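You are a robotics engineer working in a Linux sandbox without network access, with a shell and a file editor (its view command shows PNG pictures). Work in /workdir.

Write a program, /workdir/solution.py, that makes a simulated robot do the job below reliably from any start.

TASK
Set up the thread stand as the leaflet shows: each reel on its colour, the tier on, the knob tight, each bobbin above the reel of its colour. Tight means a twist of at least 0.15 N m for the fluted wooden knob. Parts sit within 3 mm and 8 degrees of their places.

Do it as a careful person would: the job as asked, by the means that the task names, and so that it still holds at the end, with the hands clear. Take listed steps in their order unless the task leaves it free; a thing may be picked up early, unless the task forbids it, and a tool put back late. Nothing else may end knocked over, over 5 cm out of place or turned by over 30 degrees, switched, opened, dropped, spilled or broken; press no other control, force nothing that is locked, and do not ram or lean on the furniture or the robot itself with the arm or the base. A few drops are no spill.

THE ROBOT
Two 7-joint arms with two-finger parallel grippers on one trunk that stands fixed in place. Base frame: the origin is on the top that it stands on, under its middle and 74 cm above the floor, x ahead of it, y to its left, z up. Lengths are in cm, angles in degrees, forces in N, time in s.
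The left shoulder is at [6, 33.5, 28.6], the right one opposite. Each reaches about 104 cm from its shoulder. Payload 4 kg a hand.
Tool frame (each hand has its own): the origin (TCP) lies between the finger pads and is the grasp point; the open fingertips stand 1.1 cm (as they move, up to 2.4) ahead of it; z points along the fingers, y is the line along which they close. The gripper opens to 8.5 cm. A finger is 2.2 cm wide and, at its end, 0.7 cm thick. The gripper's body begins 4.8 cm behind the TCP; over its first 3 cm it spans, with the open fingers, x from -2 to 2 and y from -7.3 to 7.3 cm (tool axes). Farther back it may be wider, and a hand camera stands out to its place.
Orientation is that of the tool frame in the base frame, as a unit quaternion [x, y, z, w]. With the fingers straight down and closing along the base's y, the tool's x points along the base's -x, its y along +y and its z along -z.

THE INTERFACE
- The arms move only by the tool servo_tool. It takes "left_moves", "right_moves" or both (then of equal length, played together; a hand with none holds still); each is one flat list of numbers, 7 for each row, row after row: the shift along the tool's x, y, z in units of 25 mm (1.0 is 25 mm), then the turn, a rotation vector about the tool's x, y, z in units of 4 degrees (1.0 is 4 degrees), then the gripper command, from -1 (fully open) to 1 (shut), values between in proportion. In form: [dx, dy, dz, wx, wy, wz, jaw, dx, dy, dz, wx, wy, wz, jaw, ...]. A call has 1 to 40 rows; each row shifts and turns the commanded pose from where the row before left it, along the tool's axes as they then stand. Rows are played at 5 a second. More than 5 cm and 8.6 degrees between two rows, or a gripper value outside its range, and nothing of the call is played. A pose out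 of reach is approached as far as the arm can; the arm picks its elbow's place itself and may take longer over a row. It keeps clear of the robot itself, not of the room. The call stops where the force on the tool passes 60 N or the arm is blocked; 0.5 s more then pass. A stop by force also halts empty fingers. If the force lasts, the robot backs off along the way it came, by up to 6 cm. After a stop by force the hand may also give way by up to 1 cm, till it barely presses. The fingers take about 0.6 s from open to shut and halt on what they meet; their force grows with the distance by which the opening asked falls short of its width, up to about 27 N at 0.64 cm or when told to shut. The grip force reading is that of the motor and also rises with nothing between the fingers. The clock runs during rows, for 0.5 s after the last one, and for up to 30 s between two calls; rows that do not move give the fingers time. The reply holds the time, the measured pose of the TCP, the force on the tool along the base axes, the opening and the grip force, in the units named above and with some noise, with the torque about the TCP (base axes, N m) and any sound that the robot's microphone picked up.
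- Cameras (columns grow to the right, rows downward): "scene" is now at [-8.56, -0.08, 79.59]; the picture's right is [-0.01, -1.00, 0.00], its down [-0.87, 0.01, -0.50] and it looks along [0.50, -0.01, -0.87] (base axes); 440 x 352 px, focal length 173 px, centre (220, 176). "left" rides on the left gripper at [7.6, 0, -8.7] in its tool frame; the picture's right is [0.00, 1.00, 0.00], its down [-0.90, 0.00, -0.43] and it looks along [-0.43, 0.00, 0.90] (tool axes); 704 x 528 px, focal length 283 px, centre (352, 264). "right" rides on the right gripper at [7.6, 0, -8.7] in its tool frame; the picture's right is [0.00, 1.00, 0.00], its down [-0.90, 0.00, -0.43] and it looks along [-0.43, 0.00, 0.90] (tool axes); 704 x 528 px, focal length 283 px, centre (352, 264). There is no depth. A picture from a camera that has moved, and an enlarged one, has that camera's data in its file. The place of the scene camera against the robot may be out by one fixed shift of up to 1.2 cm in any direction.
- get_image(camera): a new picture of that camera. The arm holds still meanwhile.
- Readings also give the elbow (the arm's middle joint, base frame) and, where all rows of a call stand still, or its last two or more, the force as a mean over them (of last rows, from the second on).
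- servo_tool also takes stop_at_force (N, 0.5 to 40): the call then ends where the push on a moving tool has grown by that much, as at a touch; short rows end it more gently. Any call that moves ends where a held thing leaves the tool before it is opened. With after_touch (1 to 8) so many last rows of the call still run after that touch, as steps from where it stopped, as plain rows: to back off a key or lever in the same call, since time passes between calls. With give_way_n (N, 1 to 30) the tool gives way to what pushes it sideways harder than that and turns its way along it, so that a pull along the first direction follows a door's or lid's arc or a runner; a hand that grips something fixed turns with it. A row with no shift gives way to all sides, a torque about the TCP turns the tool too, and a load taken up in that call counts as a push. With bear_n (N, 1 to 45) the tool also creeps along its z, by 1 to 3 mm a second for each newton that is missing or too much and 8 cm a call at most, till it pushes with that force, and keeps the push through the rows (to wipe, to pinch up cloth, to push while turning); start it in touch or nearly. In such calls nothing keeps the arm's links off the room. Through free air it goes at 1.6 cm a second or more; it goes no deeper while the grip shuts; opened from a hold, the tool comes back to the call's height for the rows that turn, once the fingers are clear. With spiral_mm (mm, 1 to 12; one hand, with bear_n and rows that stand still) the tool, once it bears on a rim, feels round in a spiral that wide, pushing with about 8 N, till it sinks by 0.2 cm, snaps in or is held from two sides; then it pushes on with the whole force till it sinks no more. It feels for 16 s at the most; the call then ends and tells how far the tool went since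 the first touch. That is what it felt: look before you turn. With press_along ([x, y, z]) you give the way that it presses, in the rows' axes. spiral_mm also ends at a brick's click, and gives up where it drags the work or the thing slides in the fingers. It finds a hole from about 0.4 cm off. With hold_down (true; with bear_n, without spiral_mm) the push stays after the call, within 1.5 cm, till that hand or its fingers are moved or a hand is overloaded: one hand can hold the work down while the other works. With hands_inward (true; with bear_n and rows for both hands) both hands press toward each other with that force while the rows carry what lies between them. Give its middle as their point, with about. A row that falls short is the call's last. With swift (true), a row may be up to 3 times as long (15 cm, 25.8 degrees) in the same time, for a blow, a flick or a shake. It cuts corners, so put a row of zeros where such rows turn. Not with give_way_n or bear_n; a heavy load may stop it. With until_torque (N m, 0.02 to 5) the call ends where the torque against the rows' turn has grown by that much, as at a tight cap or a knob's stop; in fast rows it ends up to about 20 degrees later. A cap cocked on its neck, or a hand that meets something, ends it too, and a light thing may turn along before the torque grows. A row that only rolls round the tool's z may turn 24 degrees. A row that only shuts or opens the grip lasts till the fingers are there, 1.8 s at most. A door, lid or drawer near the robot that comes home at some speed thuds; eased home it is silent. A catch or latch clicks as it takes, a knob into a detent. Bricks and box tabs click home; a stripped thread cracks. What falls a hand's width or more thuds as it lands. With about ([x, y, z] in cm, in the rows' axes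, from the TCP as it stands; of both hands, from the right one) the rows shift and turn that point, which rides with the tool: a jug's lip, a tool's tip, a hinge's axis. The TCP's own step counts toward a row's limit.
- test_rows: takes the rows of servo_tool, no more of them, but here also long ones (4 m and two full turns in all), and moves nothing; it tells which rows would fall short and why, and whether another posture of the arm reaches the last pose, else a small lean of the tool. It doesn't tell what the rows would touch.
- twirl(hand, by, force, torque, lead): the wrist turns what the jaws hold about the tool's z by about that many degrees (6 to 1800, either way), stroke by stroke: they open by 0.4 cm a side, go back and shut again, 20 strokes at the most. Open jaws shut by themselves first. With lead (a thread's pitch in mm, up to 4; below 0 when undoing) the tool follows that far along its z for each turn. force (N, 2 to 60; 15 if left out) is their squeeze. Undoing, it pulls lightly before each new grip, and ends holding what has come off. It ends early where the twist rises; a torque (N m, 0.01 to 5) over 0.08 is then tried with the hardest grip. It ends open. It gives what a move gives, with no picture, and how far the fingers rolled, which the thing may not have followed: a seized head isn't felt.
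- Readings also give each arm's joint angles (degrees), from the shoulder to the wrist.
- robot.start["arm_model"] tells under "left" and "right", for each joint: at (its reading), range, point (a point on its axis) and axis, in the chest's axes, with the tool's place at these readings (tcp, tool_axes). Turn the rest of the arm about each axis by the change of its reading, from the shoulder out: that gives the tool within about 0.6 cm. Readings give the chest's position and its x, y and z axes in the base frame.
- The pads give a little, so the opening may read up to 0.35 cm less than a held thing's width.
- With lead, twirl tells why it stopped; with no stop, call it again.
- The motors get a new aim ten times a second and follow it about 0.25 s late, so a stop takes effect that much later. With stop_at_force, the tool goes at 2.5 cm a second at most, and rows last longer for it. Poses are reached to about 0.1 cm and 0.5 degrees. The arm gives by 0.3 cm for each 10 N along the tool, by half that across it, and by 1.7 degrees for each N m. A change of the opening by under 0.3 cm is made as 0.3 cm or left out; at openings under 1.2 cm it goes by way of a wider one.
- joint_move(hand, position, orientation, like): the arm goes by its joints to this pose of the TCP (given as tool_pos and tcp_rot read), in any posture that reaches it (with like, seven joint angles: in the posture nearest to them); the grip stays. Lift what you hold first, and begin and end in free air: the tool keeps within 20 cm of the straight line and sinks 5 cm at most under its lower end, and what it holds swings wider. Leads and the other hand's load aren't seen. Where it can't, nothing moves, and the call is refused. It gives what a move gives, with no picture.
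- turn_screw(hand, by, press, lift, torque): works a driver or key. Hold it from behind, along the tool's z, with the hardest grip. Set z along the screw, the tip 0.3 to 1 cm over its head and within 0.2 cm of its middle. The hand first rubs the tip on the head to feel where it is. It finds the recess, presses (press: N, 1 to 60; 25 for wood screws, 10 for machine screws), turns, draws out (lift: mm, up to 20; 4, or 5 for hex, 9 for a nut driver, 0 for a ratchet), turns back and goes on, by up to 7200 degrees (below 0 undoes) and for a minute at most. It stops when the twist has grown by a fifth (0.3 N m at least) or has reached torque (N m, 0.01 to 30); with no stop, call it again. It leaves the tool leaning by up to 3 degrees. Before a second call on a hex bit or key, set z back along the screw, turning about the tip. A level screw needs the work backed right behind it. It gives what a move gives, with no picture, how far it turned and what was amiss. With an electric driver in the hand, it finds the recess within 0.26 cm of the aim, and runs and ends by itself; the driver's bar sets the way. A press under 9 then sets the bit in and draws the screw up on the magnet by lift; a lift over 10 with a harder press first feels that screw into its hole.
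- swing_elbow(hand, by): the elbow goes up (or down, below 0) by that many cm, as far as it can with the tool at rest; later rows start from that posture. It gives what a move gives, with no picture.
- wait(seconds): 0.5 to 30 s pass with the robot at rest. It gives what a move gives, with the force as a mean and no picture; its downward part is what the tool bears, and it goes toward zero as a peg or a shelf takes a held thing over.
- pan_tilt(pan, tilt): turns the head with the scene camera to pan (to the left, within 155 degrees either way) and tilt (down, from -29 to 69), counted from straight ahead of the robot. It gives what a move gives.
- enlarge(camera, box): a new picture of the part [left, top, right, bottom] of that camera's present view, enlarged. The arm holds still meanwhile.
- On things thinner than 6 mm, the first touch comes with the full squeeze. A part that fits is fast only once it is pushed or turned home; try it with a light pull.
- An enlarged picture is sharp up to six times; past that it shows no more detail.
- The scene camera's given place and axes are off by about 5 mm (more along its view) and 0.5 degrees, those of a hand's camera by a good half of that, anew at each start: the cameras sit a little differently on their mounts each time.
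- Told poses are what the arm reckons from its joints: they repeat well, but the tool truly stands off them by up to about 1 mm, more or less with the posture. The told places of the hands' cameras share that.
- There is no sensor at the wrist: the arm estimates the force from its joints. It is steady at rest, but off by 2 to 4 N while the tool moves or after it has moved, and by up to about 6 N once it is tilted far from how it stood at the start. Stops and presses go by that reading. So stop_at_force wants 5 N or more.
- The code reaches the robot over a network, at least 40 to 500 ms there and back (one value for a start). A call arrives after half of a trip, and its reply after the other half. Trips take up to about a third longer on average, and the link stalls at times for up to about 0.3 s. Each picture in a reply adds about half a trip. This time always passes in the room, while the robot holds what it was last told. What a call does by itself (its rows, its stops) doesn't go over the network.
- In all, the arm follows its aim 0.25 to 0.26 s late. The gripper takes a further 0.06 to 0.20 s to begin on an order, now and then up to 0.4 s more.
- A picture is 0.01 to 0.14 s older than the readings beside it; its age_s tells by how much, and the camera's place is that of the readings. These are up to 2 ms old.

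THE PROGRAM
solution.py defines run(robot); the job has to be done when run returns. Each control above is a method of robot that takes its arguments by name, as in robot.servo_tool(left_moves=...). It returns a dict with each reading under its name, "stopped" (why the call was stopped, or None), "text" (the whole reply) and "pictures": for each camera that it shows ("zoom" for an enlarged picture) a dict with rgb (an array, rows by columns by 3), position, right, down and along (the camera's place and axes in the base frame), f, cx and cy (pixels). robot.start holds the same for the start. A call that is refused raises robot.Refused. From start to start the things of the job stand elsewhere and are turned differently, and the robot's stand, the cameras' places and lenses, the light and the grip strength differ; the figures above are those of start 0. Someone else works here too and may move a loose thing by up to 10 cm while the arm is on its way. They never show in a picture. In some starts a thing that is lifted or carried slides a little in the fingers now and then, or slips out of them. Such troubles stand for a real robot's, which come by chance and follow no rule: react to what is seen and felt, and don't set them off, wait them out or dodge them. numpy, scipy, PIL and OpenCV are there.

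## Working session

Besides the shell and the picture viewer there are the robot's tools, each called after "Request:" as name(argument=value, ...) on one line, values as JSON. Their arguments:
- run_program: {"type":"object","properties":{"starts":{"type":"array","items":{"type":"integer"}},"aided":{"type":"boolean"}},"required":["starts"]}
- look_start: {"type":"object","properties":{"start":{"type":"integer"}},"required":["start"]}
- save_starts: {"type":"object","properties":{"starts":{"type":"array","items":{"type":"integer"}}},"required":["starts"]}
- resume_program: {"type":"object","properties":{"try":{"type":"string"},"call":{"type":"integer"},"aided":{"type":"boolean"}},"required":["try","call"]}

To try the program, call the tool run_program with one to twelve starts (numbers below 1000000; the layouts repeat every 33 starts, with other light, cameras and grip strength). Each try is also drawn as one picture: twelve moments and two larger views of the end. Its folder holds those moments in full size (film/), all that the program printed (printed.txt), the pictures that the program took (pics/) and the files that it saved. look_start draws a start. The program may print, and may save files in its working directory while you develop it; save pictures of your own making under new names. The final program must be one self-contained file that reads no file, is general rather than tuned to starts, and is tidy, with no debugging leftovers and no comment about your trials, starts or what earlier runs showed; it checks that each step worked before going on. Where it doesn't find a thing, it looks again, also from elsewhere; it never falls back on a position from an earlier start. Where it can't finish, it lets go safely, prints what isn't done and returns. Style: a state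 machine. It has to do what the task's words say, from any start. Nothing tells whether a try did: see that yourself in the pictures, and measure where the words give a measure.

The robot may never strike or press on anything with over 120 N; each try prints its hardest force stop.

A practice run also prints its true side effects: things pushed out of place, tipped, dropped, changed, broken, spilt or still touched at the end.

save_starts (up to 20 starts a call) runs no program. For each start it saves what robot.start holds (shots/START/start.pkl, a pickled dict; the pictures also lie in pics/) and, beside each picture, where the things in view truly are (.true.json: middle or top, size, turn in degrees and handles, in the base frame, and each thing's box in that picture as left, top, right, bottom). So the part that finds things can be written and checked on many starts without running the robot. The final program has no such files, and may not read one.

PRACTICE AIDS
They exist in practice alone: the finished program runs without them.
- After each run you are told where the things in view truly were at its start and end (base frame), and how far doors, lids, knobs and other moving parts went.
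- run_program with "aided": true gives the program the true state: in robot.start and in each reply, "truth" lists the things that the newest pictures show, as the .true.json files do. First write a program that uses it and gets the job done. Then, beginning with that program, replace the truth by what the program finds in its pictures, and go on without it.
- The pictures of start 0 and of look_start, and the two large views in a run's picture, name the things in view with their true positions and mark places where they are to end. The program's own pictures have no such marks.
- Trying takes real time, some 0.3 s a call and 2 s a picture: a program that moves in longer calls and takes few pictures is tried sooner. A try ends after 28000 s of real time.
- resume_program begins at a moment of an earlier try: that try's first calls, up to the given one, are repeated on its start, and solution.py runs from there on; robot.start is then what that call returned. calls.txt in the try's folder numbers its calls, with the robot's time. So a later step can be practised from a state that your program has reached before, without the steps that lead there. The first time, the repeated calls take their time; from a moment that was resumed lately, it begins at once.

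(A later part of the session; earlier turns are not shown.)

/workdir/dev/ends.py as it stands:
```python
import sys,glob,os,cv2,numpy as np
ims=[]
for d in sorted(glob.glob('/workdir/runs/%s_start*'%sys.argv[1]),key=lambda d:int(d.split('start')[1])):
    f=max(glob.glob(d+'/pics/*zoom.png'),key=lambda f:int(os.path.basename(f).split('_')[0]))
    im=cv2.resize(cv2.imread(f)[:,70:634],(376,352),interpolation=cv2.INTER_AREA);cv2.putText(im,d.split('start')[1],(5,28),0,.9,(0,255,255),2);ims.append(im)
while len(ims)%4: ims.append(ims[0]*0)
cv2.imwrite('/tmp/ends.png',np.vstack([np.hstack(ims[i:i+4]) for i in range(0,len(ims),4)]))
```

View /tmp/ends.png

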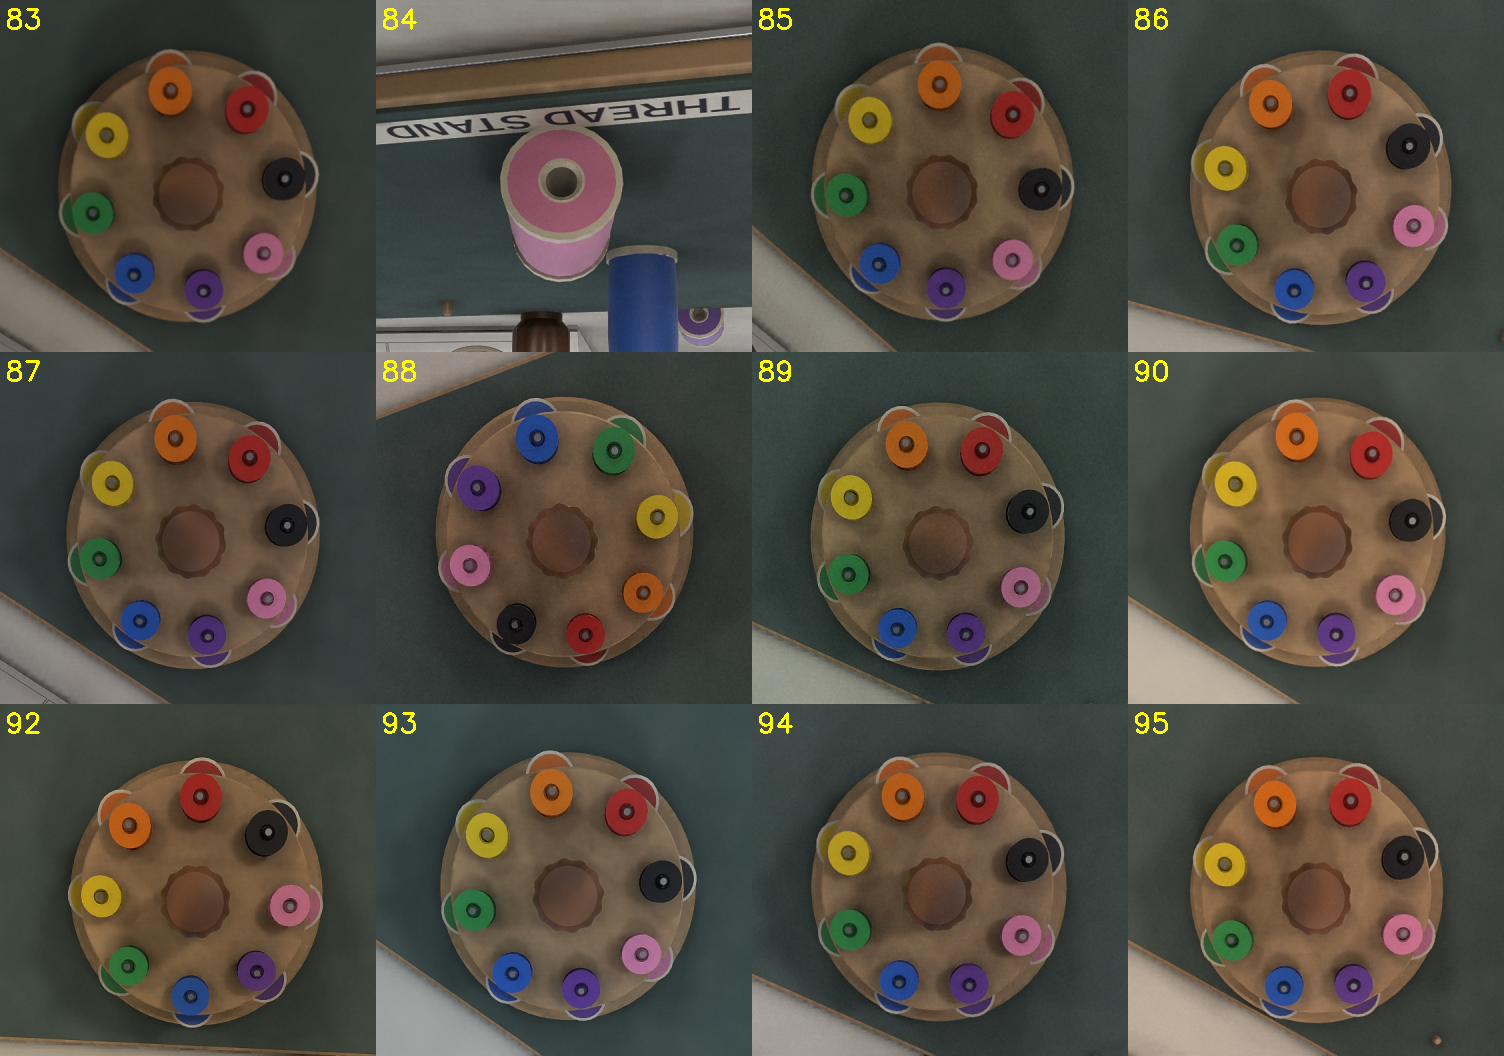

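Request:
run_program(starts=[84], aided=false)

```text
start 84: the program ran to its end; ended at 1127 s after 546 calls; force stops 0; side effects: none; picture: runs/028_start84/film.png
truly, at the start (base frame, cm): thread stand base middle [63.9, -18.1, 6.8], turned -180.0 degrees; bobbin tier middle [83.9, -13.9, 2.4], turned -91.0 degrees; red cotton reel middle [52.1, -25.9, 3.3], turned -38.0 degrees; red wound bobbin middle [96.9, -19.5, 0.6], turned -19.0 degrees; orange cotton reel middle [43.8, -27.7, 3.3], turned -30.0 degrees; orange wound bobbin middle [75.5, -25.8, 1.7], turned 52.0 degrees; yellow cotton reel middle [37.8, -15.0, 3.3], turned -166.0 degrees; yellow wound bobbin middle [83.7, -38.4, 0.6], turned -162.0 degrees; green cotton reel middle [31.6, -33.3, 2.2], turned 160.0 degrees; green wound bobbin middle [58.7, -33.9, 1.7], turned -39.0 degrees; blue cotton reel middle [38.0, -21.9, 3.3], turned -2.0 degrees; blue wound bobbin middle [104.4, -27.1, 0.6], turned 73.0 degrees; purple cotton reel middle [36.3, -6.5, 1.3], turned 180.0 degrees; purple wound bobbin middle [68.1, -32.9, 1.7], turned -95.0 degrees; pink cotton reel middle [32.6, -38.5, 1.3], turned -10.0 degrees; pink wound bobbin middle [53.1, -36.7, 0.6], turned 38.0 degrees
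truly, at the end (base frame, cm): thread stand base middle [63.9, -18.1, 6.8], turned -180.0 degrees; bobbin tier middle [63.9, -18.1, 9.8], turned -90.0 degrees; red cotton reel middle [63.9, -12.1, 4.9], turned -38.0 degrees; red wound bobbin middle [63.9, -13.1, 9.8], turned 29.0 degrees; orange cotton reel middle [59.7, -13.9, 4.9], turned -46.0 degrees; orange wound bobbin middle [60.4, -14.6, 9.8], turned -6.0 degrees; yellow cotton reel middle [57.9, -18.1, 4.9], turned -152.0 degrees; yellow wound bobbin middle [59.0, -18.0, 9.8], turned 173.0 degrees; green cotton reel middle [59.7, -22.3, 4.9], turned 127.0 degrees; green wound bobbin middle [60.4, -21.5, 9.8], turned -24.0 degrees; blue cotton reel middle [63.9, -24.0, 4.9], turned -26.0 degrees; blue wound bobbin middle [63.9, -23.0, 9.8], turned -175.0 degrees; purple cotton reel middle [68.2, -22.2, 4.9], turned -180.0 degrees; purple wound bobbin middle [67.4, -21.5, 9.8], turned -135.0 degrees; pink cotton reel middle [69.9, -18.0, 4.9], turned 139.0 degrees; pink wound bobbin middle [68.8, -18.0, 9.8], turned -81.0 degrees
CARRY: the blue reel has slipped out of the fingers
The thread stand is set up.
```

Request:
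run_program(starts=[96,97,98,99,101,102,103,105,106,108,112,117], aided=false)

```text
start 96: the program ran to its end; ended at 920 s after 452 calls; force stops 0; side effects: none; picture: runs/029_start96/film.png
truly, at the start (base frame, cm): thread stand base middle [49.2, 14.0, 6.8], turned 90.0 degrees; bobbin tier middle [45.4, 31.7, 2.4], turned 114.0 degrees; red cotton reel middle [46.7, -0.2, 3.3], turned 70.0 degrees; red wound bobbin middle [52.3, 43.4, 1.7], turned 34.0 degrees; orange cotton reel middle [62.7, 8.5, 3.3], turned 55.0 degrees; orange wound bobbin middle [60.3, 13.9, 1.7], turned 150.0 degrees; yellow cotton reel middle [40.0, 0.7, 3.3], turned 67.0 degrees; yellow wound bobbin middle [67.6, 18.1, 0.6], turned -162.0 degrees; green cotton reel middle [57.4, -20.8, 1.3], turned -4.0 degrees; blue cotton reel middle [48.2, -15.4, 3.3], turned 66.0 degrees; purple cotton reel middle [42.0, -16.3, 3.3], turned -133.0 degrees; purple wound bobbin middle [66.5, 23.3, 1.1], turned -68.0 degrees; pink cotton reel middle [64.1, -7.8, 3.3], turned 0.0 degrees; pink wound bobbin middle [62.4, 26.8, 1.7], turned 14.0 degrees; black cotton reel middle [35.3, -8.4, 1.3], turned -89.0 degrees; black wound bobbin middle [68.4, 36.3, 0.6], turned -88.0 degrees
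truly, at the end (base frame, cm): thread stand base middle [49.2, 14.0, 6.8], turned 90.0 degrees; bobbin tier middle [49.2, 14.1, 9.8], turned 90.0 degrees; red cotton reel middle [55.2, 14.0, 4.9], turned 28.0 degrees; red wound bobbin middle [54.1, 14.1, 9.8], turned 0.0 degrees; orange cotton reel middle [53.5, 18.2, 4.9], turned 27.0 degrees; orange wound bobbin middle [52.6, 17.5, 9.8], turned 152.0 degrees; yellow cotton reel middle [49.3, 20.0, 4.9], turned 66.0 degrees; yellow wound bobbin middle [49.2, 18.9, 9.8], turned -107.0 degrees; green cotton reel middle [44.9, 18.3, 4.9], turned -141.0 degrees; green wound bobbin middle [45.7, 17.5, 9.8], turned 35.0 degrees; blue cotton reel middle [43.2, 14.0, 4.9], turned 59.0 degrees; blue wound bobbin middle [44.3, 14.1, 9.8], turned 144.0 degrees; purple cotton reel middle [44.9, 9.8, 4.9], turned -147.0 degrees; purple wound bobbin middle [45.7, 10.6, 9.8], turned -54.0 degrees; pink cotton reel middle [49.2, 8.1, 4.9], turned 84.0 degrees; pink wound bobbin middle [49.2, 9.2, 9.8], turned -33.0 degrees
The thread stand is set up.

start 97: the program ran to its end; ended at 914 s after 442 calls; force stops 0; side effects: none; picture: runs/029_start97/film.png
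truly, at the start (base frame, cm): thread stand base middle [51.8, 10.5, 6.8], turned 45.0 degrees; bobbin tier middle [64.3, 26.9, 2.4], turned 45.0 degrees; red cotton reel middle [47.0, -1.8, 3.3], turned -133.0 degrees; red wound bobbin middle [89.2, 29.0, 0.6], turned -88.0 degrees; orange cotton reel middle [68.7, 7.9, 3.3], turned 133.0 degrees; orange wound bobbin middle [65.4, 12.4, 1.7], turned -34.0 degrees; yellow cotton reel middle [33.3, -3.0, 3.3], turned 93.0 degrees; yellow wound bobbin middle [61.6, -2.3, 1.7], turned -5.0 degrees; green cotton reel middle [39.6, -26.5, 1.3], turned -51.0 degrees; green wound bobbin middle [65.4, 3.5, 1.7], turned -156.0 degrees; blue cotton reel middle [30.2, -10.8, 3.3], turned 76.0 degrees; blue wound bobbin middle [80.8, 34.3, 0.6], turned -85.0 degrees; purple cotton reel middle [25.5, -4.5, 3.3], turned -48.0 degrees; purple wound bobbin middle [77.5, 19.5, 1.7], turned 21.0 degrees; pink cotton reel middle [54.5, -5.7, 3.3], turned -122.0 degrees; pink wound bobbin middle [60.2, 18.6, 1.7], turned 23.0 degrees
truly, at the end (base frame, cm): thread stand base middle [51.7, 10.4, 6.8], turned 45.0 degrees; bobbin tier middle [51.8, 10.4, 9.8], turned 44.0 degrees; red cotton reel middle [55.9, 6.1, 4.9], turned -176.0 degrees; red wound bobbin middle [55.1, 6.9, 9.8], turned -97.0 degrees; orange cotton reel middle [57.7, 10.3, 4.9], turned 86.0 degrees; orange wound bobbin middle [56.7, 10.3, 9.8], turned -79.0 degrees; yellow cotton reel middle [56.1, 14.7, 4.9], turned 78.0 degrees; yellow wound bobbin middle [55.3, 13.8, 9.8], turned 68.0 degrees; green cotton reel middle [51.8, 16.4, 4.9], turned -110.0 degrees; green wound bobbin middle [51.9, 15.3, 9.8], turned -171.0 degrees; blue cotton reel middle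 [47.5, 14.7, 4.9], turned 99.0 degrees; blue wound bobbin middle [48.4, 13.9, 9.8], turned -132.0 degrees; purple cotton reel middle [45.7, 10.5, 4.9], turned 14.0 degrees; purple wound bobbin middle [46.9, 10.5, 9.8], turned 20.0 degrees; pink cotton reel middle [47.4, 6.3, 4.9], turned -121.0 degrees; pink wound bobbin middle [48.3, 7.1, 9.8], turned 24.0 degrees
The thread stand is set up.

start 98: the program ran to its end; ended at 798 s after 433 calls; force stops 0; side effects: none; picture: runs/029_start98/film.png
truly, at the start (base frame, cm): thread stand base middle [42.9, 9.8, 6.8], turned 91.0 degrees; bobbin tier middle [37.5, 29.3, 2.4], turned 177.0 degrees; red cotton reel middle [49.5, -2.2, 3.3], turned -98.0 degrees; red wound bobbin middle [61.7, 37.6, 0.6], turned 171.0 degrees; orange cotton reel middle [45.0, -10.5, 3.3], turned -174.0 degrees; orange wound bobbin middle [52.1, 33.7, 1.7], turned -158.0 degrees; yellow cotton reel middle [34.3, -12.5, 3.3], turned -162.0 degrees; yellow wound bobbin middle [56.9, 2.2, 1.7], turned -42.0 degrees; green cotton reel middle [54.1, -21.0, 3.3], turned 19.0 degrees; green wound bobbin middle [48.7, 22.4, 1.7], turned -82.0 degrees; blue cotton reel middle [45.7, -15.7, 3.3], turned 81.0 degrees; blue wound bobbin middle [37.0, 39.7, 1.7], turned -111.0 degrees; purple cotton reel middle [33.6, -23.1, 2.2], turned -106.0 degrees; purple wound bobbin middle [59.4, 7.9, 1.7], turned 149.0 degrees; pink cotton reel middle [39.6, -11.2, 3.3], turned -131.0 degrees; pink wound bobbin middle [61.1, 17.2, 1.0], turned 88.0 degrees
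truly, at the end (base frame, cm): thread stand base middle [43.0, 9.8, 6.8], turned 91.0 degrees; bobbin tier middle [43.0, 9.8, 9.8], turned -179.0 degrees; red cotton reel middle [49.0, 9.8, 4.9], turned -139.0 degrees; red wound bobbin middle [47.8, 9.9, 9.8], turned 140.0 degrees; orange cotton reel middle [47.2, 14.1, 4.9], turned 166.0 degrees; orange wound bobbin middle [46.4, 13.3, 9.8], turned 165.0 degrees; yellow cotton reel middle [43.0, 15.8, 4.9], turned -78.0 degrees; yellow wound bobbin middle [42.9, 14.7, 9.8], turned 31.0 degrees; green cotton reel middle [38.7, 13.9, 4.9], turned 32.0 degrees; green wound bobbin middle [39.5, 13.2, 9.8], turned -108.0 degrees; blue cotton reel middle [37.0, 9.8, 4.9], turned 35.0 degrees; blue wound bobbin middle [38.1, 9.7, 9.8], turned -129.0 degrees; purple cotton reel middle [38.8, 5.5, 4.9], turned -103.0 degrees; purple wound bobbin middle [39.5, 6.3, 9.8], turned -95.0 degrees; pink cotton reel middle [43.1, 3.8, 4.9], turned -155.0 degrees; pink wound bobbin middle [43.0, 5.0, 9.8], turned -22.0 degrees
GRASP: the fingers did not close on the red bobbin
The thread stand is set up.

start 99: the program ran to its end; ended at 1201 s after 569 calls; force stops 0; side effects: none; picture: runs/029_start99/film.png
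truly, at the start (base frame, cm): thread stand base middle [51.8, 10.5, 6.8], turned 45.0 degrees; bobbin tier middle [66.7, 26.9, 2.4], turned -133.0 degrees; red cotton reel middle [42.9, -1.9, 3.3], turned 45.0 degrees; red wound bobbin middle [76.2, 35.8, 0.6], turned 47.0 degrees; orange cotton reel middle [67.7, 3.2, 3.3], turned -23.0 degrees; orange wound bobbin middle [59.0, 19.1, 1.7], turned 87.0 degrees; yellow cotton reel middle [45.4, 22.4, 1.3], turned -130.0 degrees; yellow wound bobbin middle [61.0, -3.2, 1.7], turned 153.0 degrees; green cotton reel middle [40.8, -19.0, 3.3], turned 149.0 degrees; green wound bobbin middle [74.4, 16.3, 1.7], turned 147.0 degrees; blue cotton reel middle [30.5, -11.6, 3.3], turned 36.0 degrees; blue wound bobbin middle [81.8, 28.0, 0.6], turned -18.0 degrees; purple cotton reel middle [20.6, -5.9, 2.2], turned -23.0 degrees; purple wound bobbin middle [68.1, 13.5, 1.7], turned -106.0 degrees; pink cotton reel middle [34.7, 5.0, 3.3], turned 101.0 degrees; pink wound bobbin middle [59.0, -0.1, 1.7], turned -136.0 degrees
truly, at the end (base frame, cm): thread stand base middle [51.8, 10.5, 6.8], turned 45.0 degrees; bobbin tier middle [51.8, 10.5, 9.8], turned -135.0 degrees; red cotton reel middle [56.1, 6.3, 4.9], turned 50.0 degrees; red wound bobbin middle [55.3, 7.0, 9.8], turned 6.0 degrees; orange cotton reel middle [57.8, 10.6, 4.9], turned -50.0 degrees; orange wound bobbin middle [56.7, 10.5, 9.8], turned 17.0 degrees; yellow cotton reel middle [56.0, 14.7, 4.9], turned 90.0 degrees; yellow wound bobbin middle [55.3, 14.0, 9.8], turned -133.0 degrees; green cotton reel middle [51.8, 16.5, 4.9], turned 172.0 degrees; green wound bobbin middle [51.7, 15.4, 9.8], turned 125.0 degrees; blue cotton reel middle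 [47.5, 14.8, 4.9], turned 15.0 degrees; blue wound bobbin middle [48.3, 13.9, 9.8], turned -83.0 degrees; purple cotton reel middle [45.8, 10.5, 4.9], turned 46.0 degrees; purple wound bobbin middle [46.9, 10.4, 9.8], turned -138.0 degrees; pink cotton reel middle [47.6, 6.2, 4.9], turned 131.0 degrees; pink wound bobbin middle [48.4, 7.0, 9.8], turned -44.0 degrees
GRASP: the fingers did not close on the pink reel
CARRY: the pink reel has slipped out of the fingers
The thread stand is set up.

start 101: the program ran to its end; ended at 1108 s after 547 calls; force stops 0; side effects: none; picture: runs/029_start101/film.png
truly, at the start (base frame, cm): thread stand base middle [49.2, -6.0, 6.8], turned 90.0 degrees; bobbin tier middle [46.4, 14.5, 2.4], turned 90.0 degrees; red cotton reel middle [50.3, -19.3, 3.3], turned 162.0 degrees; red wound bobbin middle [62.7, 32.9, 0.6], turned -52.0 degrees; orange cotton reel middle [65.0, -15.3, 3.3], turned 151.0 degrees; orange wound bobbin middle [57.9, 17.4, 1.7], turned -33.0 degrees; yellow cotton reel middle [35.7, -26.8, 1.3], turned 86.0 degrees; yellow wound bobbin middle [62.0, -9.9, 1.7], turned -70.0 degrees; green cotton reel middle [64.9, -35.9, 3.3], turned -174.0 degrees; green wound bobbin middle [55.2, 11.5, 1.7], turned -70.0 degrees; blue cotton reel middle [54.6, -32.6, 3.3], turned -45.0 degrees; blue wound bobbin middle [48.7, 29.3, 0.6], turned 65.0 degrees; purple cotton reel middle [41.5, -40.3, 2.2], turned -97.0 degrees; purple wound bobbin middle [61.9, -5.5, 1.7], turned 100.0 degrees; pink cotton reel middle [58.2, -23.9, 3.3], turned 24.0 degrees; pink wound bobbin middle [66.5, 11.4, 1.1], turned -26.0 degrees
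truly, at the end (base frame, cm): thread stand base middle [49.2, -5.9, 6.8], turned 90.0 degrees; bobbin tier middle [49.2, -6.0, 9.8], turned 90.0 degrees; red cotton reel middle [55.3, -5.9, 4.9], turned 137.0 degrees; red wound bobbin middle [54.2, -6.0, 9.8], turned -103.0 degrees; orange cotton reel middle [53.5, -1.7, 4.9], turned -166.0 degrees; orange wound bobbin middle [52.8, -2.5, 9.8], turned -51.0 degrees; yellow cotton reel middle [49.3, 0.1, 4.9], turned 75.0 degrees; yellow wound bobbin middle [49.3, -1.0, 9.8], turned 10.0 degrees; green cotton reel middle [45.0, -1.7, 4.9], turned -159.0 degrees; green wound bobbin middle [45.8, -2.5, 9.8], turned -75.0 degrees; blue cotton reel middle [43.3, -5.9, 4.9], turned -39.0 degrees; blue wound bobbin middle [44.3, -6.0, 9.8], turned 17.0 degrees; purple cotton reel middle [45.0, -10.2, 4.9], turned -122.0 degrees; purple wound bobbin middle [45.8, -9.4, 9.8], turned 83.0 degrees; pink cotton reel middle [49.2, -11.9, 4.9], turned 134.0 degrees; pink wound bobbin middle [49.2, -10.9, 9.8], turned 26.0 degrees
CARRY: the green reel has slipped out of the fingers
CARRY: the black bobbin has slipped out of the fingers
CARRY: the black bobbin has slipped out of the fingers
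The thread stand is set up.

start 102: the program ran to its end; ended at 892 s after 469 calls; force stops 0; side effects: none; picture: runs/029_start102/film.png
truly, at the start (base frame, cm): thread stand base middle [51.9, 8.0, 6.8], turned 9.0 degrees; bobbin tier middle [46.4, 29.5, 2.4], turned 90.0 degrees; red cotton reel middle [47.8, -5.7, 3.3], turned 111.0 degrees; red wound bobbin middle [65.7, 48.3, 0.6], turned -46.0 degrees; orange cotton reel middle [63.9, -16.6, 3.3], turned 81.0 degrees; orange wound bobbin middle [57.6, 22.7, 1.7], turned 160.0 degrees; yellow cotton reel middle [54.8, -13.7, 3.3], turned 30.0 degrees; yellow wound bobbin middle [49.7, -11.9, 1.7], turned -69.0 degrees; green cotton reel middle [67.2, -24.1, 1.3], turned 37.0 degrees; green wound bobbin middle [64.3, 11.3, 1.7], turned 151.0 degrees; blue cotton reel middle [54.1, -19.8, 3.3], turned -22.0 degrees; blue wound bobbin middle [49.4, 39.4, 1.7], turned 19.0 degrees; purple cotton reel middle [43.7, -26.6, 2.2], turned 38.0 degrees; purple wound bobbin middle [66.5, 23.5, 1.1], turned -84.0 degrees; pink cotton reel middle [64.6, -11.3, 3.3], turned -130.0 degrees; pink wound bobbin middle [36.0, 2.8, 0.6], turned 67.0 degrees
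truly, at the end (base frame, cm): thread stand base middle [52.0, 8.0, 6.8], turned 9.0 degrees; bobbin tier middle [51.9, 8.1, 9.8], turned 99.0 degrees; red cotton reel middle [52.9, 2.1, 4.9], turned 109.0 degrees; red wound bobbin middle [52.8, 3.3, 9.8], turned -89.0 degrees; orange cotton reel middle [56.9, 4.5, 4.9], turned 66.0 degrees; orange wound bobbin middle [55.9, 5.2, 9.8], turned 115.0 degrees; yellow cotton reel middle [58.0, 9.0, 4.9], turned 0.0 degrees; yellow wound bobbin middle [56.8, 8.9, 9.8], turned -95.0 degrees; green cotton reel middle [55.6, 12.9, 4.9], turned -41.0 degrees; green wound bobbin middle [54.8, 12.1, 9.8], turned 162.0 degrees; blue cotton reel middle [51.0, 14.0, 4.9], turned -2.0 degrees; blue wound bobbin middle [51.2, 12.9, 9.8], turned 27.0 degrees; purple cotton reel middle [47.2, 11.6, 4.9], turned 10.0 degrees; purple wound bobbin middle [48.0, 11.0, 9.8], turned -151.0 degrees; pink cotton reel middle [46.1, 7.1, 4.9], turned -149.0 degrees; pink wound bobbin middle [47.1, 7.3, 9.8], turned 28.0 degrees
CARRY: the tier has slipped out of the fingers
The thread stand is set up.

start 103: the program ran to its end; ended at 746 s after 421 calls; force stops 0; side effects: none; picture: runs/029_start103/film.png
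truly, at the start (base frame, cm): thread stand base middle [49.2, 24.0, 6.8], turned 90.0 degrees; bobbin tier middle [46.4, 44.5, 2.4], turned 90.0 degrees; red cotton reel middle [48.6, 12.7, 3.3], turned 73.0 degrees; red wound bobbin middle [51.1, 62.2, 0.6], turned -99.0 degrees; orange cotton reel middle [58.5, 12.5, 3.3], turned -163.0 degrees; orange wound bobbin middle [63.7, 20.7, 1.7], turned -179.0 degrees; yellow cotton reel middle [40.9, 2.0, 3.3], turned -84.0 degrees; yellow wound bobbin middle [38.9, 35.6, 1.7], turned 89.0 degrees; green cotton reel middle [63.7, -2.7, 3.3], turned -107.0 degrees; green wound bobbin middle [60.2, 30.2, 1.7], turned 74.0 degrees; blue cotton reel middle [52.8, -4.1, 3.3], turned 108.0 degrees; blue wound bobbin middle [58.0, 52.9, 1.7], turned 58.0 degrees; purple cotton reel middle [35.7, -4.3, 2.2], turned 95.0 degrees; purple wound bobbin middle [64.2, 27.2, 1.7], turned 103.0 degrees; pink cotton reel middle [45.9, 3.5, 3.3], turned -95.0 degrees; pink wound bobbin middle [62.1, 38.1, 1.7], turned 136.0 degrees
truly, at the end (base frame, cm): thread stand base middle [49.2, 24.0, 6.8], turned 90.0 degrees; bobbin tier middle [49.2, 24.1, 9.8], turned 90.0 degrees; red cotton reel middle [55.2, 24.0, 4.9], turned 32.0 degrees; red wound bobbin middle [54.1, 24.1, 9.8], turned -137.0 degrees; orange cotton reel middle [53.5, 28.3, 4.9], turned -179.0 degrees; orange wound bobbin middle [52.7, 27.5, 9.8], turned 129.0 degrees; yellow cotton reel middle [49.2, 30.0, 4.9], turned -57.0 degrees; yellow wound bobbin middle [49.3, 28.9, 9.8], turned 158.0 degrees; green cotton reel middle [45.0, 28.3, 4.9], turned -90.0 degrees; green wound bobbin middle [45.8, 27.5, 9.8], turned 66.0 degrees; blue cotton reel middle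 [43.3, 24.1, 4.9], turned 127.0 degrees; blue wound bobbin middle [44.3, 24.1, 9.8], turned 60.0 degrees; purple cotton reel middle [45.0, 19.8, 4.9], turned -153.0 degrees; purple wound bobbin middle [45.7, 20.6, 9.8], turned 58.0 degrees; pink cotton reel middle [49.3, 18.1, 4.9], turned -142.0 degrees; pink wound bobbin middle [49.2, 19.2, 9.8], turned 108.0 degrees
GRASP: the fingers did not close on the yellow reel
The thread stand is set up.

start 105: the program ran to its end; ended at 885 s after 454 calls; force stops 0; side effects: none; picture: runs/029_start105/film.png
truly, at the start (base frame, cm): thread stand base middle [51.8, 10.5, 6.8], turned 45.0 degrees; bobbin tier middle [66.3, 19.4, 2.4], turned -132.0 degrees; red cotton reel middle [42.9, -1.9, 3.3], turned 45.0 degrees; red wound bobbin middle [84.4, 26.2, 0.6], turned -97.0 degrees; orange cotton reel middle [29.3, 7.6, 1.3], turned 38.0 degrees; orange wound bobbin middle [75.5, 15.8, 1.7], turned 62.0 degrees; yellow cotton reel middle [57.3, -0.2, 3.3], turned -41.0 degrees; yellow wound bobbin middle [62.1, 1.1, 1.7], turned -170.0 degrees; green cotton reel middle [37.3, -21.1, 2.2], turned 162.0 degrees; green wound bobbin middle [49.7, 26.1, 1.0], turned -140.0 degrees; blue cotton reel middle [39.6, -11.7, 3.3], turned -76.0 degrees; blue wound bobbin middle [69.0, 33.2, 1.7], turned -130.0 degrees; purple cotton reel middle [19.5, -5.5, 2.2], turned 127.0 degrees; purple wound bobbin middle [70.2, 5.9, 1.7], turned -28.0 degrees; pink cotton reel middle [47.7, -13.7, 3.3], turned 120.0 degrees; pink wound bobbin middle [75.4, 6.2, 0.6], turned -111.0 degrees
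truly, at the end (base frame, cm): thread stand base middle [51.8, 10.5, 6.8], turned 45.0 degrees; bobbin tier middle [51.8, 10.5, 9.8], turned -135.0 degrees; red cotton reel middle [56.1, 6.3, 4.9], turned 22.0 degrees; red wound bobbin middle [55.2, 7.0, 9.8], turned -105.0 degrees; orange cotton reel middle [57.8, 10.6, 4.9], turned 81.0 degrees; orange wound bobbin middle [56.7, 10.5, 9.8], turned 40.0 degrees; yellow cotton reel middle [56.0, 14.7, 4.9], turned -61.0 degrees; yellow wound bobbin middle [55.2, 13.9, 9.8], turned -67.0 degrees; green cotton reel middle [51.8, 16.5, 4.9], turned -176.0 degrees; green wound bobbin middle [51.8, 15.4, 9.8], turned -110.0 degrees; blue cotton reel middle [47.5, 14.7, 4.9], turned -103.0 degrees; blue wound bobbin middle [48.3, 13.9, 9.8], turned -167.0 degrees; purple cotton reel middle [45.8, 10.4, 4.9], turned -161.0 degrees; purple wound bobbin middle [46.9, 10.4, 9.8], turned -69.0 degrees; pink cotton reel middle [47.5, 6.2, 4.9], turned 116.0 degrees; pink wound bobbin middle [48.3, 7.0, 9.8], turned -103.0 degrees
The thread stand is set up.

start 106: the program ran to its end; ended at 831 s after 451 calls; force stops 0; side effects: none; picture: runs/029_start106/film.png
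truly, at the start (base frame, cm): thread stand base middle [49.2, -6.0, 6.8], turned 90.0 degrees; bobbin tier middle [46.4, 14.5, 2.4], turned 90.0 degrees; red cotton reel middle [55.5, -18.8, 3.3], turned -76.0 degrees; red wound bobbin middle [64.8, 34.0, 0.6], turned -144.0 degrees; orange cotton reel middle [69.5, -17.3, 1.3], turned 97.0 degrees; orange wound bobbin middle [63.6, -11.3, 1.7], turned -27.0 degrees; yellow cotton reel middle [48.0, -26.3, 3.3], turned -71.0 degrees; yellow wound bobbin middle [64.3, -6.5, 1.7], turned -166.0 degrees; green cotton reel middle [59.7, -33.0, 3.3], turned 90.0 degrees; green wound bobbin middle [46.4, 5.4, 1.7], turned 18.0 degrees; blue cotton reel middle [53.0, -30.8, 3.3], turned -38.0 degrees; blue wound bobbin middle [52.3, 31.7, 0.6], turned 58.0 degrees; purple cotton reel middle [34.3, -32.0, 2.2], turned 84.0 degrees; purple wound bobbin middle [41.3, 4.9, 1.7], turned 51.0 degrees; pink cotton reel middle [45.0, -35.2, 3.3], turned -178.0 degrees; pink wound bobbin middle [61.8, 9.1, 1.7], turned -85.0 degrees
truly, at the end (base frame, cm): thread stand base middle [49.2, -5.9, 6.8], turned 90.0 degrees; bobbin tier middle [49.2, -6.0, 9.8], turned 90.0 degrees; red cotton reel middle [55.2, -5.9, 4.9], turned -53.0 degrees; red wound bobbin middle [54.1, -5.9, 9.8], turned 138.0 degrees; orange cotton reel middle [53.4, -1.7, 4.9], turned 18.0 degrees; orange wound bobbin middle [52.6, -2.5, 9.8], turned -54.0 degrees; yellow cotton reel middle [49.2, 0.0, 4.9], turned 35.0 degrees; yellow wound bobbin middle [49.2, -1.1, 9.8], turned -92.0 degrees; green cotton reel middle [45.0, -1.6, 4.9], turned 90.0 degrees; green wound bobbin middle [45.7, -2.5, 9.8], turned 19.0 degrees; blue cotton reel middle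 [43.2, -6.0, 4.9], turned 11.0 degrees; blue wound bobbin middle [44.3, -6.0, 9.8], turned 21.0 degrees; purple cotton reel middle [44.9, -10.2, 4.9], turned 59.0 degrees; purple wound bobbin middle [45.7, -9.4, 9.8], turned 72.0 degrees; pink cotton reel middle [49.2, -12.0, 4.9], turned -116.0 degrees; pink wound bobbin middle [49.2, -10.9, 9.8], turned -60.0 degrees
GRASP: the fingers did not close on the yellow bobbin
CARRY: the pink bobbin has slipped out of the fingers
The thread stand is set up.

start 108: the program ran to its end; ended at 994 s after 448 calls; force stops 0; side effects: none; picture: runs/029_start108/film.png
truly, at the start (base frame, cm): thread stand base middle [49.2, 4.0, 6.8], turned 90.0 degrees; bobbin tier middle [46.4, 24.5, 2.4], turned 90.0 degrees; red cotton reel middle [48.4, -8.8, 3.3], turned 105.0 degrees; red wound bobbin middle [59.1, 38.9, 0.6], turned -42.0 degrees; orange cotton reel middle [43.9, -17.7, 3.3], turned -60.0 degrees; orange wound bobbin middle [64.2, 21.4, 1.7], turned -88.0 degrees; yellow cotton reel middle [61.5, 1.5, 3.3], turned 27.0 degrees; yellow wound bobbin middle [52.4, -17.6, 1.7], turned 12.0 degrees; green cotton reel middle [60.7, -24.8, 3.3], turned 47.0 degrees; green wound bobbin middle [63.3, 9.6, 1.7], turned -84.0 degrees; blue cotton reel middle [49.0, -23.9, 3.3], turned -145.0 degrees; blue wound bobbin middle [54.5, 44.1, 0.6], turned -31.0 degrees; purple cotton reel middle [43.2, -30.4, 2.2], turned 133.0 degrees; purple wound bobbin middle [37.8, 8.6, 1.1], turned 74.0 degrees; pink cotton reel middle [39.4, -16.3, 3.3], turned -1.0 degrees; pink wound bobbin middle [65.2, -5.1, 1.7], turned 71.0 degrees
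truly, at the end (base frame, cm): thread stand base middle [49.2, 4.0, 6.8], turned 90.0 degrees; bobbin tier middle [49.2, 4.0, 9.8], turned 90.0 degrees; red cotton reel middle [55.2, 3.9, 4.9], turned 50.0 degrees; red wound bobbin middle [54.1, 3.9, 9.8], turned -71.0 degrees; orange cotton reel middle [53.5, 8.3, 4.9], turned -151.0 degrees; orange wound bobbin middle [52.7, 7.4, 9.8], turned -110.0 degrees; yellow cotton reel middle [49.3, 10.0, 4.9], turned 1.0 degrees; yellow wound bobbin middle [49.2, 8.9, 9.8], turned 109.0 degrees; green cotton reel middle [44.9, 8.3, 4.9], turned 52.0 degrees; green wound bobbin middle [45.8, 7.5, 9.8], turned -85.0 degrees; blue cotton reel middle [43.1, 4.0, 4.9], turned 166.0 degrees; blue wound bobbin middle [44.4, 4.0, 9.8], turned -49.0 degrees; purple cotton reel middle [44.9, -0.2, 4.9], turned 137.0 degrees; purple wound bobbin middle [45.8, 0.6, 9.8], turned 82.0 degrees; pink cotton reel middle [49.1, -2.0, 4.9], turned -20.0 degrees; pink wound bobbin middle [49.3, -0.9, 9.8], turned 150.0 degrees
GRASP: the fingers did not close on the green reel
The thread stand is set up.

start 112: the program ran to its end; ended at 934 s after 453 calls; force stops 0; side effects: none; picture: runs/029_start112/film.png
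truly, at the start (base frame, cm): thread stand base middle [48.8, 1.6, 6.8], turned 6.0 degrees; bobbin tier middle [44.2, 26.8, 2.4], turned -166.0 degrees; red cotton reel middle [51.7, -11.0, 3.3], turned 90.0 degrees; red wound bobbin middle [64.9, 39.3, 0.6], turned 55.0 degrees; orange cotton reel middle [45.2, -10.5, 3.3], turned 11.0 degrees; orange wound bobbin middle [57.2, 29.4, 1.7], turned 27.0 degrees; yellow cotton reel middle [47.7, -19.1, 3.3], turned 91.0 degrees; yellow wound bobbin middle [61.1, -3.3, 1.7], turned -134.0 degrees; green cotton reel middle [61.5, -29.0, 2.2], turned 37.0 degrees; green wound bobbin middle [55.2, 14.1, 1.7], turned 13.0 degrees; blue cotton reel middle [55.1, -24.2, 3.3], turned -161.0 degrees; blue wound bobbin middle [56.4, 34.8, 1.7], turned -55.0 degrees; purple cotton reel middle [35.9, -27.0, 2.2], turned 59.0 degrees; purple wound bobbin middle [65.3, -9.3, 1.7], turned 160.0 degrees; pink cotton reel middle [63.5, 9.0, 3.3], turned 115.0 degrees; pink wound bobbin middle [46.6, 16.6, 1.7], turned -167.0 degrees
truly, at the end (base frame, cm): thread stand base middle [48.8, 1.7, 6.8], turned 6.0 degrees; bobbin tier middle [48.8, 1.7, 9.8], turned -174.0 degrees; red cotton reel middle [49.3, -4.2, 4.9], turned -156.0 degrees; red wound bobbin middle [49.2, -3.2, 9.8], turned 18.0 degrees; orange cotton reel middle [53.4, -2.1, 4.9], turned -30.0 degrees; orange wound bobbin middle [52.6, -1.5, 9.8], turned 1.0 degrees; yellow cotton reel middle [54.7, 2.3, 4.9], turned 55.0 degrees; yellow wound bobbin middle [53.7, 2.1, 9.8], turned -173.0 degrees; green cotton reel middle [52.6, 6.3, 4.9], turned 81.0 degrees; green wound bobbin middle [51.9, 5.4, 9.8], turned 19.0 degrees; blue cotton reel middle [48.2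, 7.7, 4.9], turned -69.0 degrees; blue wound bobbin middle [48.3, 6.5, 9.8], turned -31.0 degrees; purple cotton reel middle [44.2, 5.5, 4.9], turned 59.0 degrees; purple wound bobbin middle [45.0, 4.8, 9.8], turned 136.0 degrees; pink cotton reel middle [42.8, 1.1, 4.9], turned 77.0 degrees; pink wound bobbin middle [43.8, 1.2, 9.8], turned 154.0 degrees
CARRY: the black bobbin has slipped out of the fingers
The thread stand is set up.

start 117: the program ran to its end; ended at 1045 s after 553 calls; force stops 0; side effects: none; picture: runs/029_start117/film.png
truly, at the start (base frame, cm): thread stand base middle [63.9, -18.1, 6.8], turned -180.0 degrees; bobbin tier middle [83.9, -13.9, 2.4], turned -91.0 degrees; red cotton reel middle [52.1, -25.9, 3.3], turned -38.0 degrees; red wound bobbin middle [96.9, -19.5, 0.6], turned -19.0 degrees; orange cotton reel middle [43.8, -27.7, 3.3], turned -30.0 degrees; yellow cotton reel middle [37.8, -15.0, 3.3], turned -166.0 degrees; yellow wound bobbin middle [83.7, -38.4, 0.6], turned -162.0 degrees; green cotton reel middle [31.6, -33.3, 2.2], turned 160.0 degrees; green wound bobbin middle [58.7, -33.9, 1.7], turned -39.0 degrees; blue cotton reel middle [38.0, -21.9, 3.3], turned -2.0 degrees; blue wound bobbin middle [104.4, -27.1, 0.6], turned 73.0 degrees; purple cotton reel middle [36.3, -6.5, 1.3], turned 180.0 degrees; purple wound bobbin middle [68.1, -32.9, 1.7], turned -95.0 degrees; pink cotton reel middle [32.6, -38.5, 1.3], turned -10.0 degrees; pink wound bobbin middle [53.1, -36.7, 0.6], turned 38.0 degrees; black cotton reel middle [30.6, -26.4, 1.3], turned 92.0 degrees
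truly, at the end (base frame, cm): thread stand base middle [63.9, -18.2, 6.8], turned -180.0 degrees; bobbin tier middle [64.0, -18.2, 9.8], turned -90.0 degrees; red cotton reel middle [64.0, -12.2, 4.9], turned -40.0 degrees; red wound bobbin middle [64.0, -13.3, 9.8], turned 25.0 degrees; orange cotton reel middle [59.7, -13.9, 4.9], turned -46.0 degrees; orange wound bobbin middle [60.5, -14.7, 9.8], turned 8.0 degrees; yellow cotton reel middle [57.9, -18.2, 4.9], turned -151.0 degrees; yellow wound bobbin middle [59.1, -18.2, 9.8], turned 163.0 degrees; green cotton reel middle [59.7, -22.4, 4.9], turned 127.0 degrees; green wound bobbin middle [60.6, -21.6, 9.8], turned -27.0 degrees; blue cotton reel middle [64.0, -24.1, 4.9], turned -31.0 degrees; blue wound bobbin middle [64.0, -23.1, 9.8], turned 139.0 degrees; purple cotton reel middle [68.2, -22.4, 4.9], turned 180.0 degrees; purple wound bobbin middle [67.4, -21.6, 9.8], turned -71.0 degrees; pink cotton reel middle [69.9, -18.2, 4.9], turned 139.0 degrees; pink wound bobbin middle [68.9, -18.2, 9.8], turned -15.0 degrees
The thread stand is set up.
```

```bash
cd /workdir && python dev/ends.py 029; md5sum solution.py runs/029_start*/solution.py runs/028_start84/solution.py | cut -c1-32 | sort | uniq -c; grep -nE "open\(|pickle|imwrite|truth|\.json|TODO|debug" solution.py; grep -n "print(" solution.py; cat runs/028_start84/printed.txt runs/029_start*/printed.txt | sed -E 's/the (\w+ )?(reel|bobbin|tier|knob)/the part/' | sort | uniq -c; grep -l slipped runs/028_start84/printed.txt runs/029_start*/printed.txt | wc -l; python -m pyflakes solution.py 2>&1 | head
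```

```text
     14 503d751cb1efa32e8ef6d121c7bfee24
1840:                print(f'{state.name}: {trouble}')
2091:                print('The thread stand is set up.')
2115:        print('Not done:', ', '.join(undone) or 'the last look at the stand')
      8 CARRY: the part has slipped out of the fingers
      5 GRASP: the fingers did not close on the part
     13 The thread stand is set up.
6
python3.13: No module named pyflakes
```

View /tmp/ends.png

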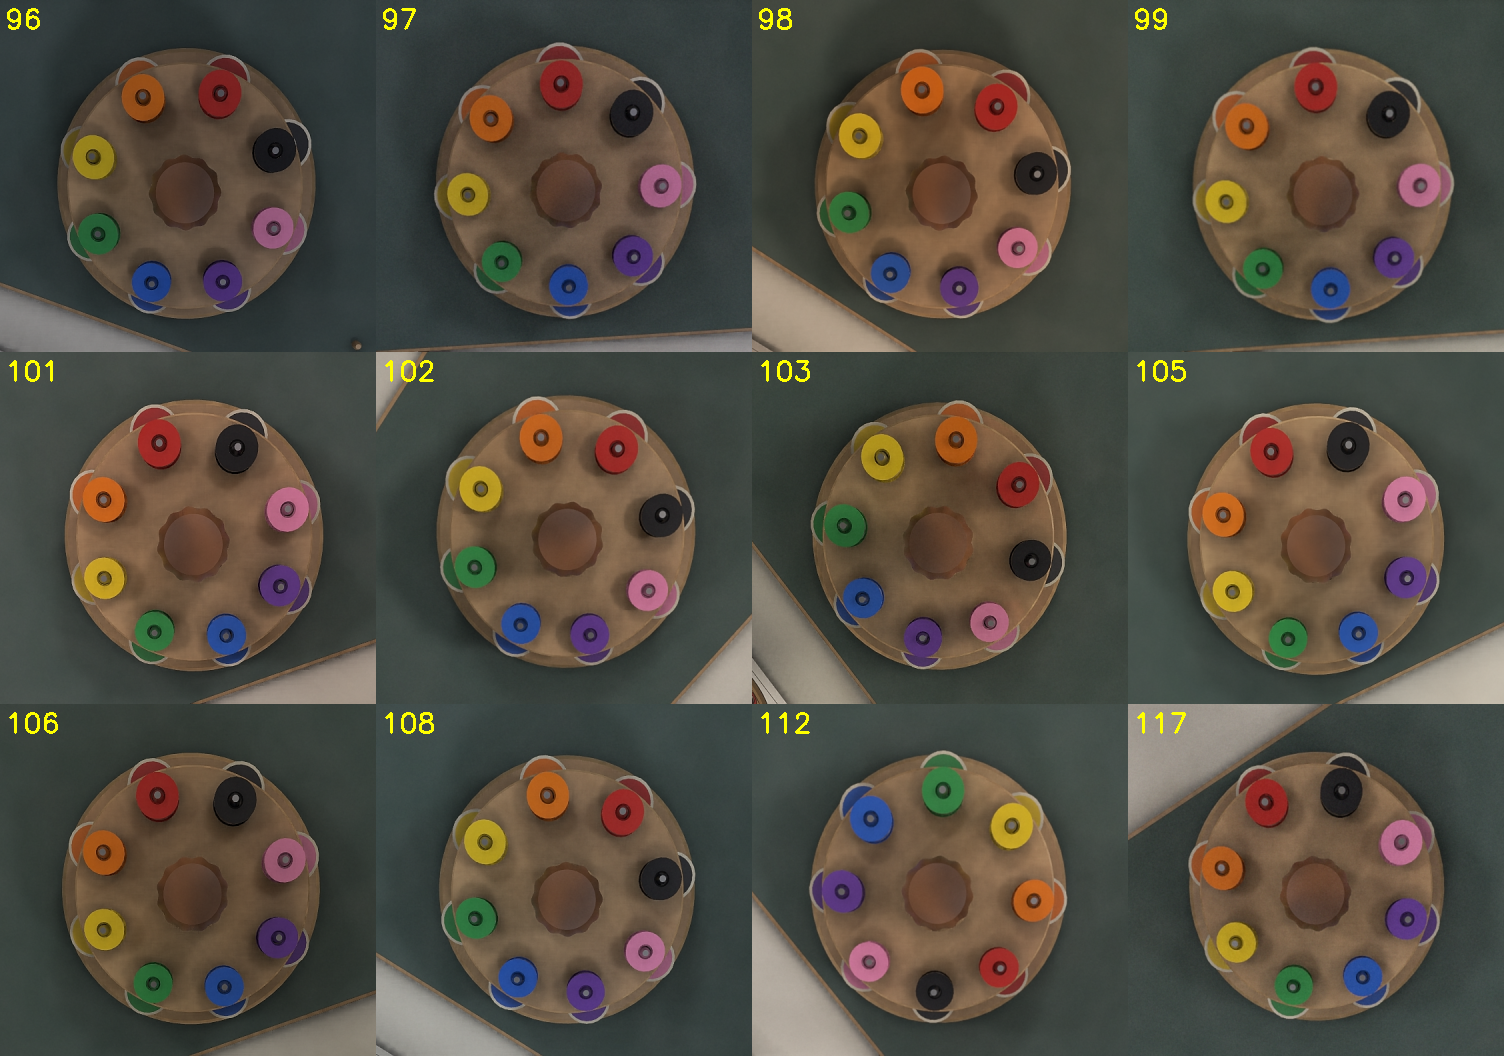

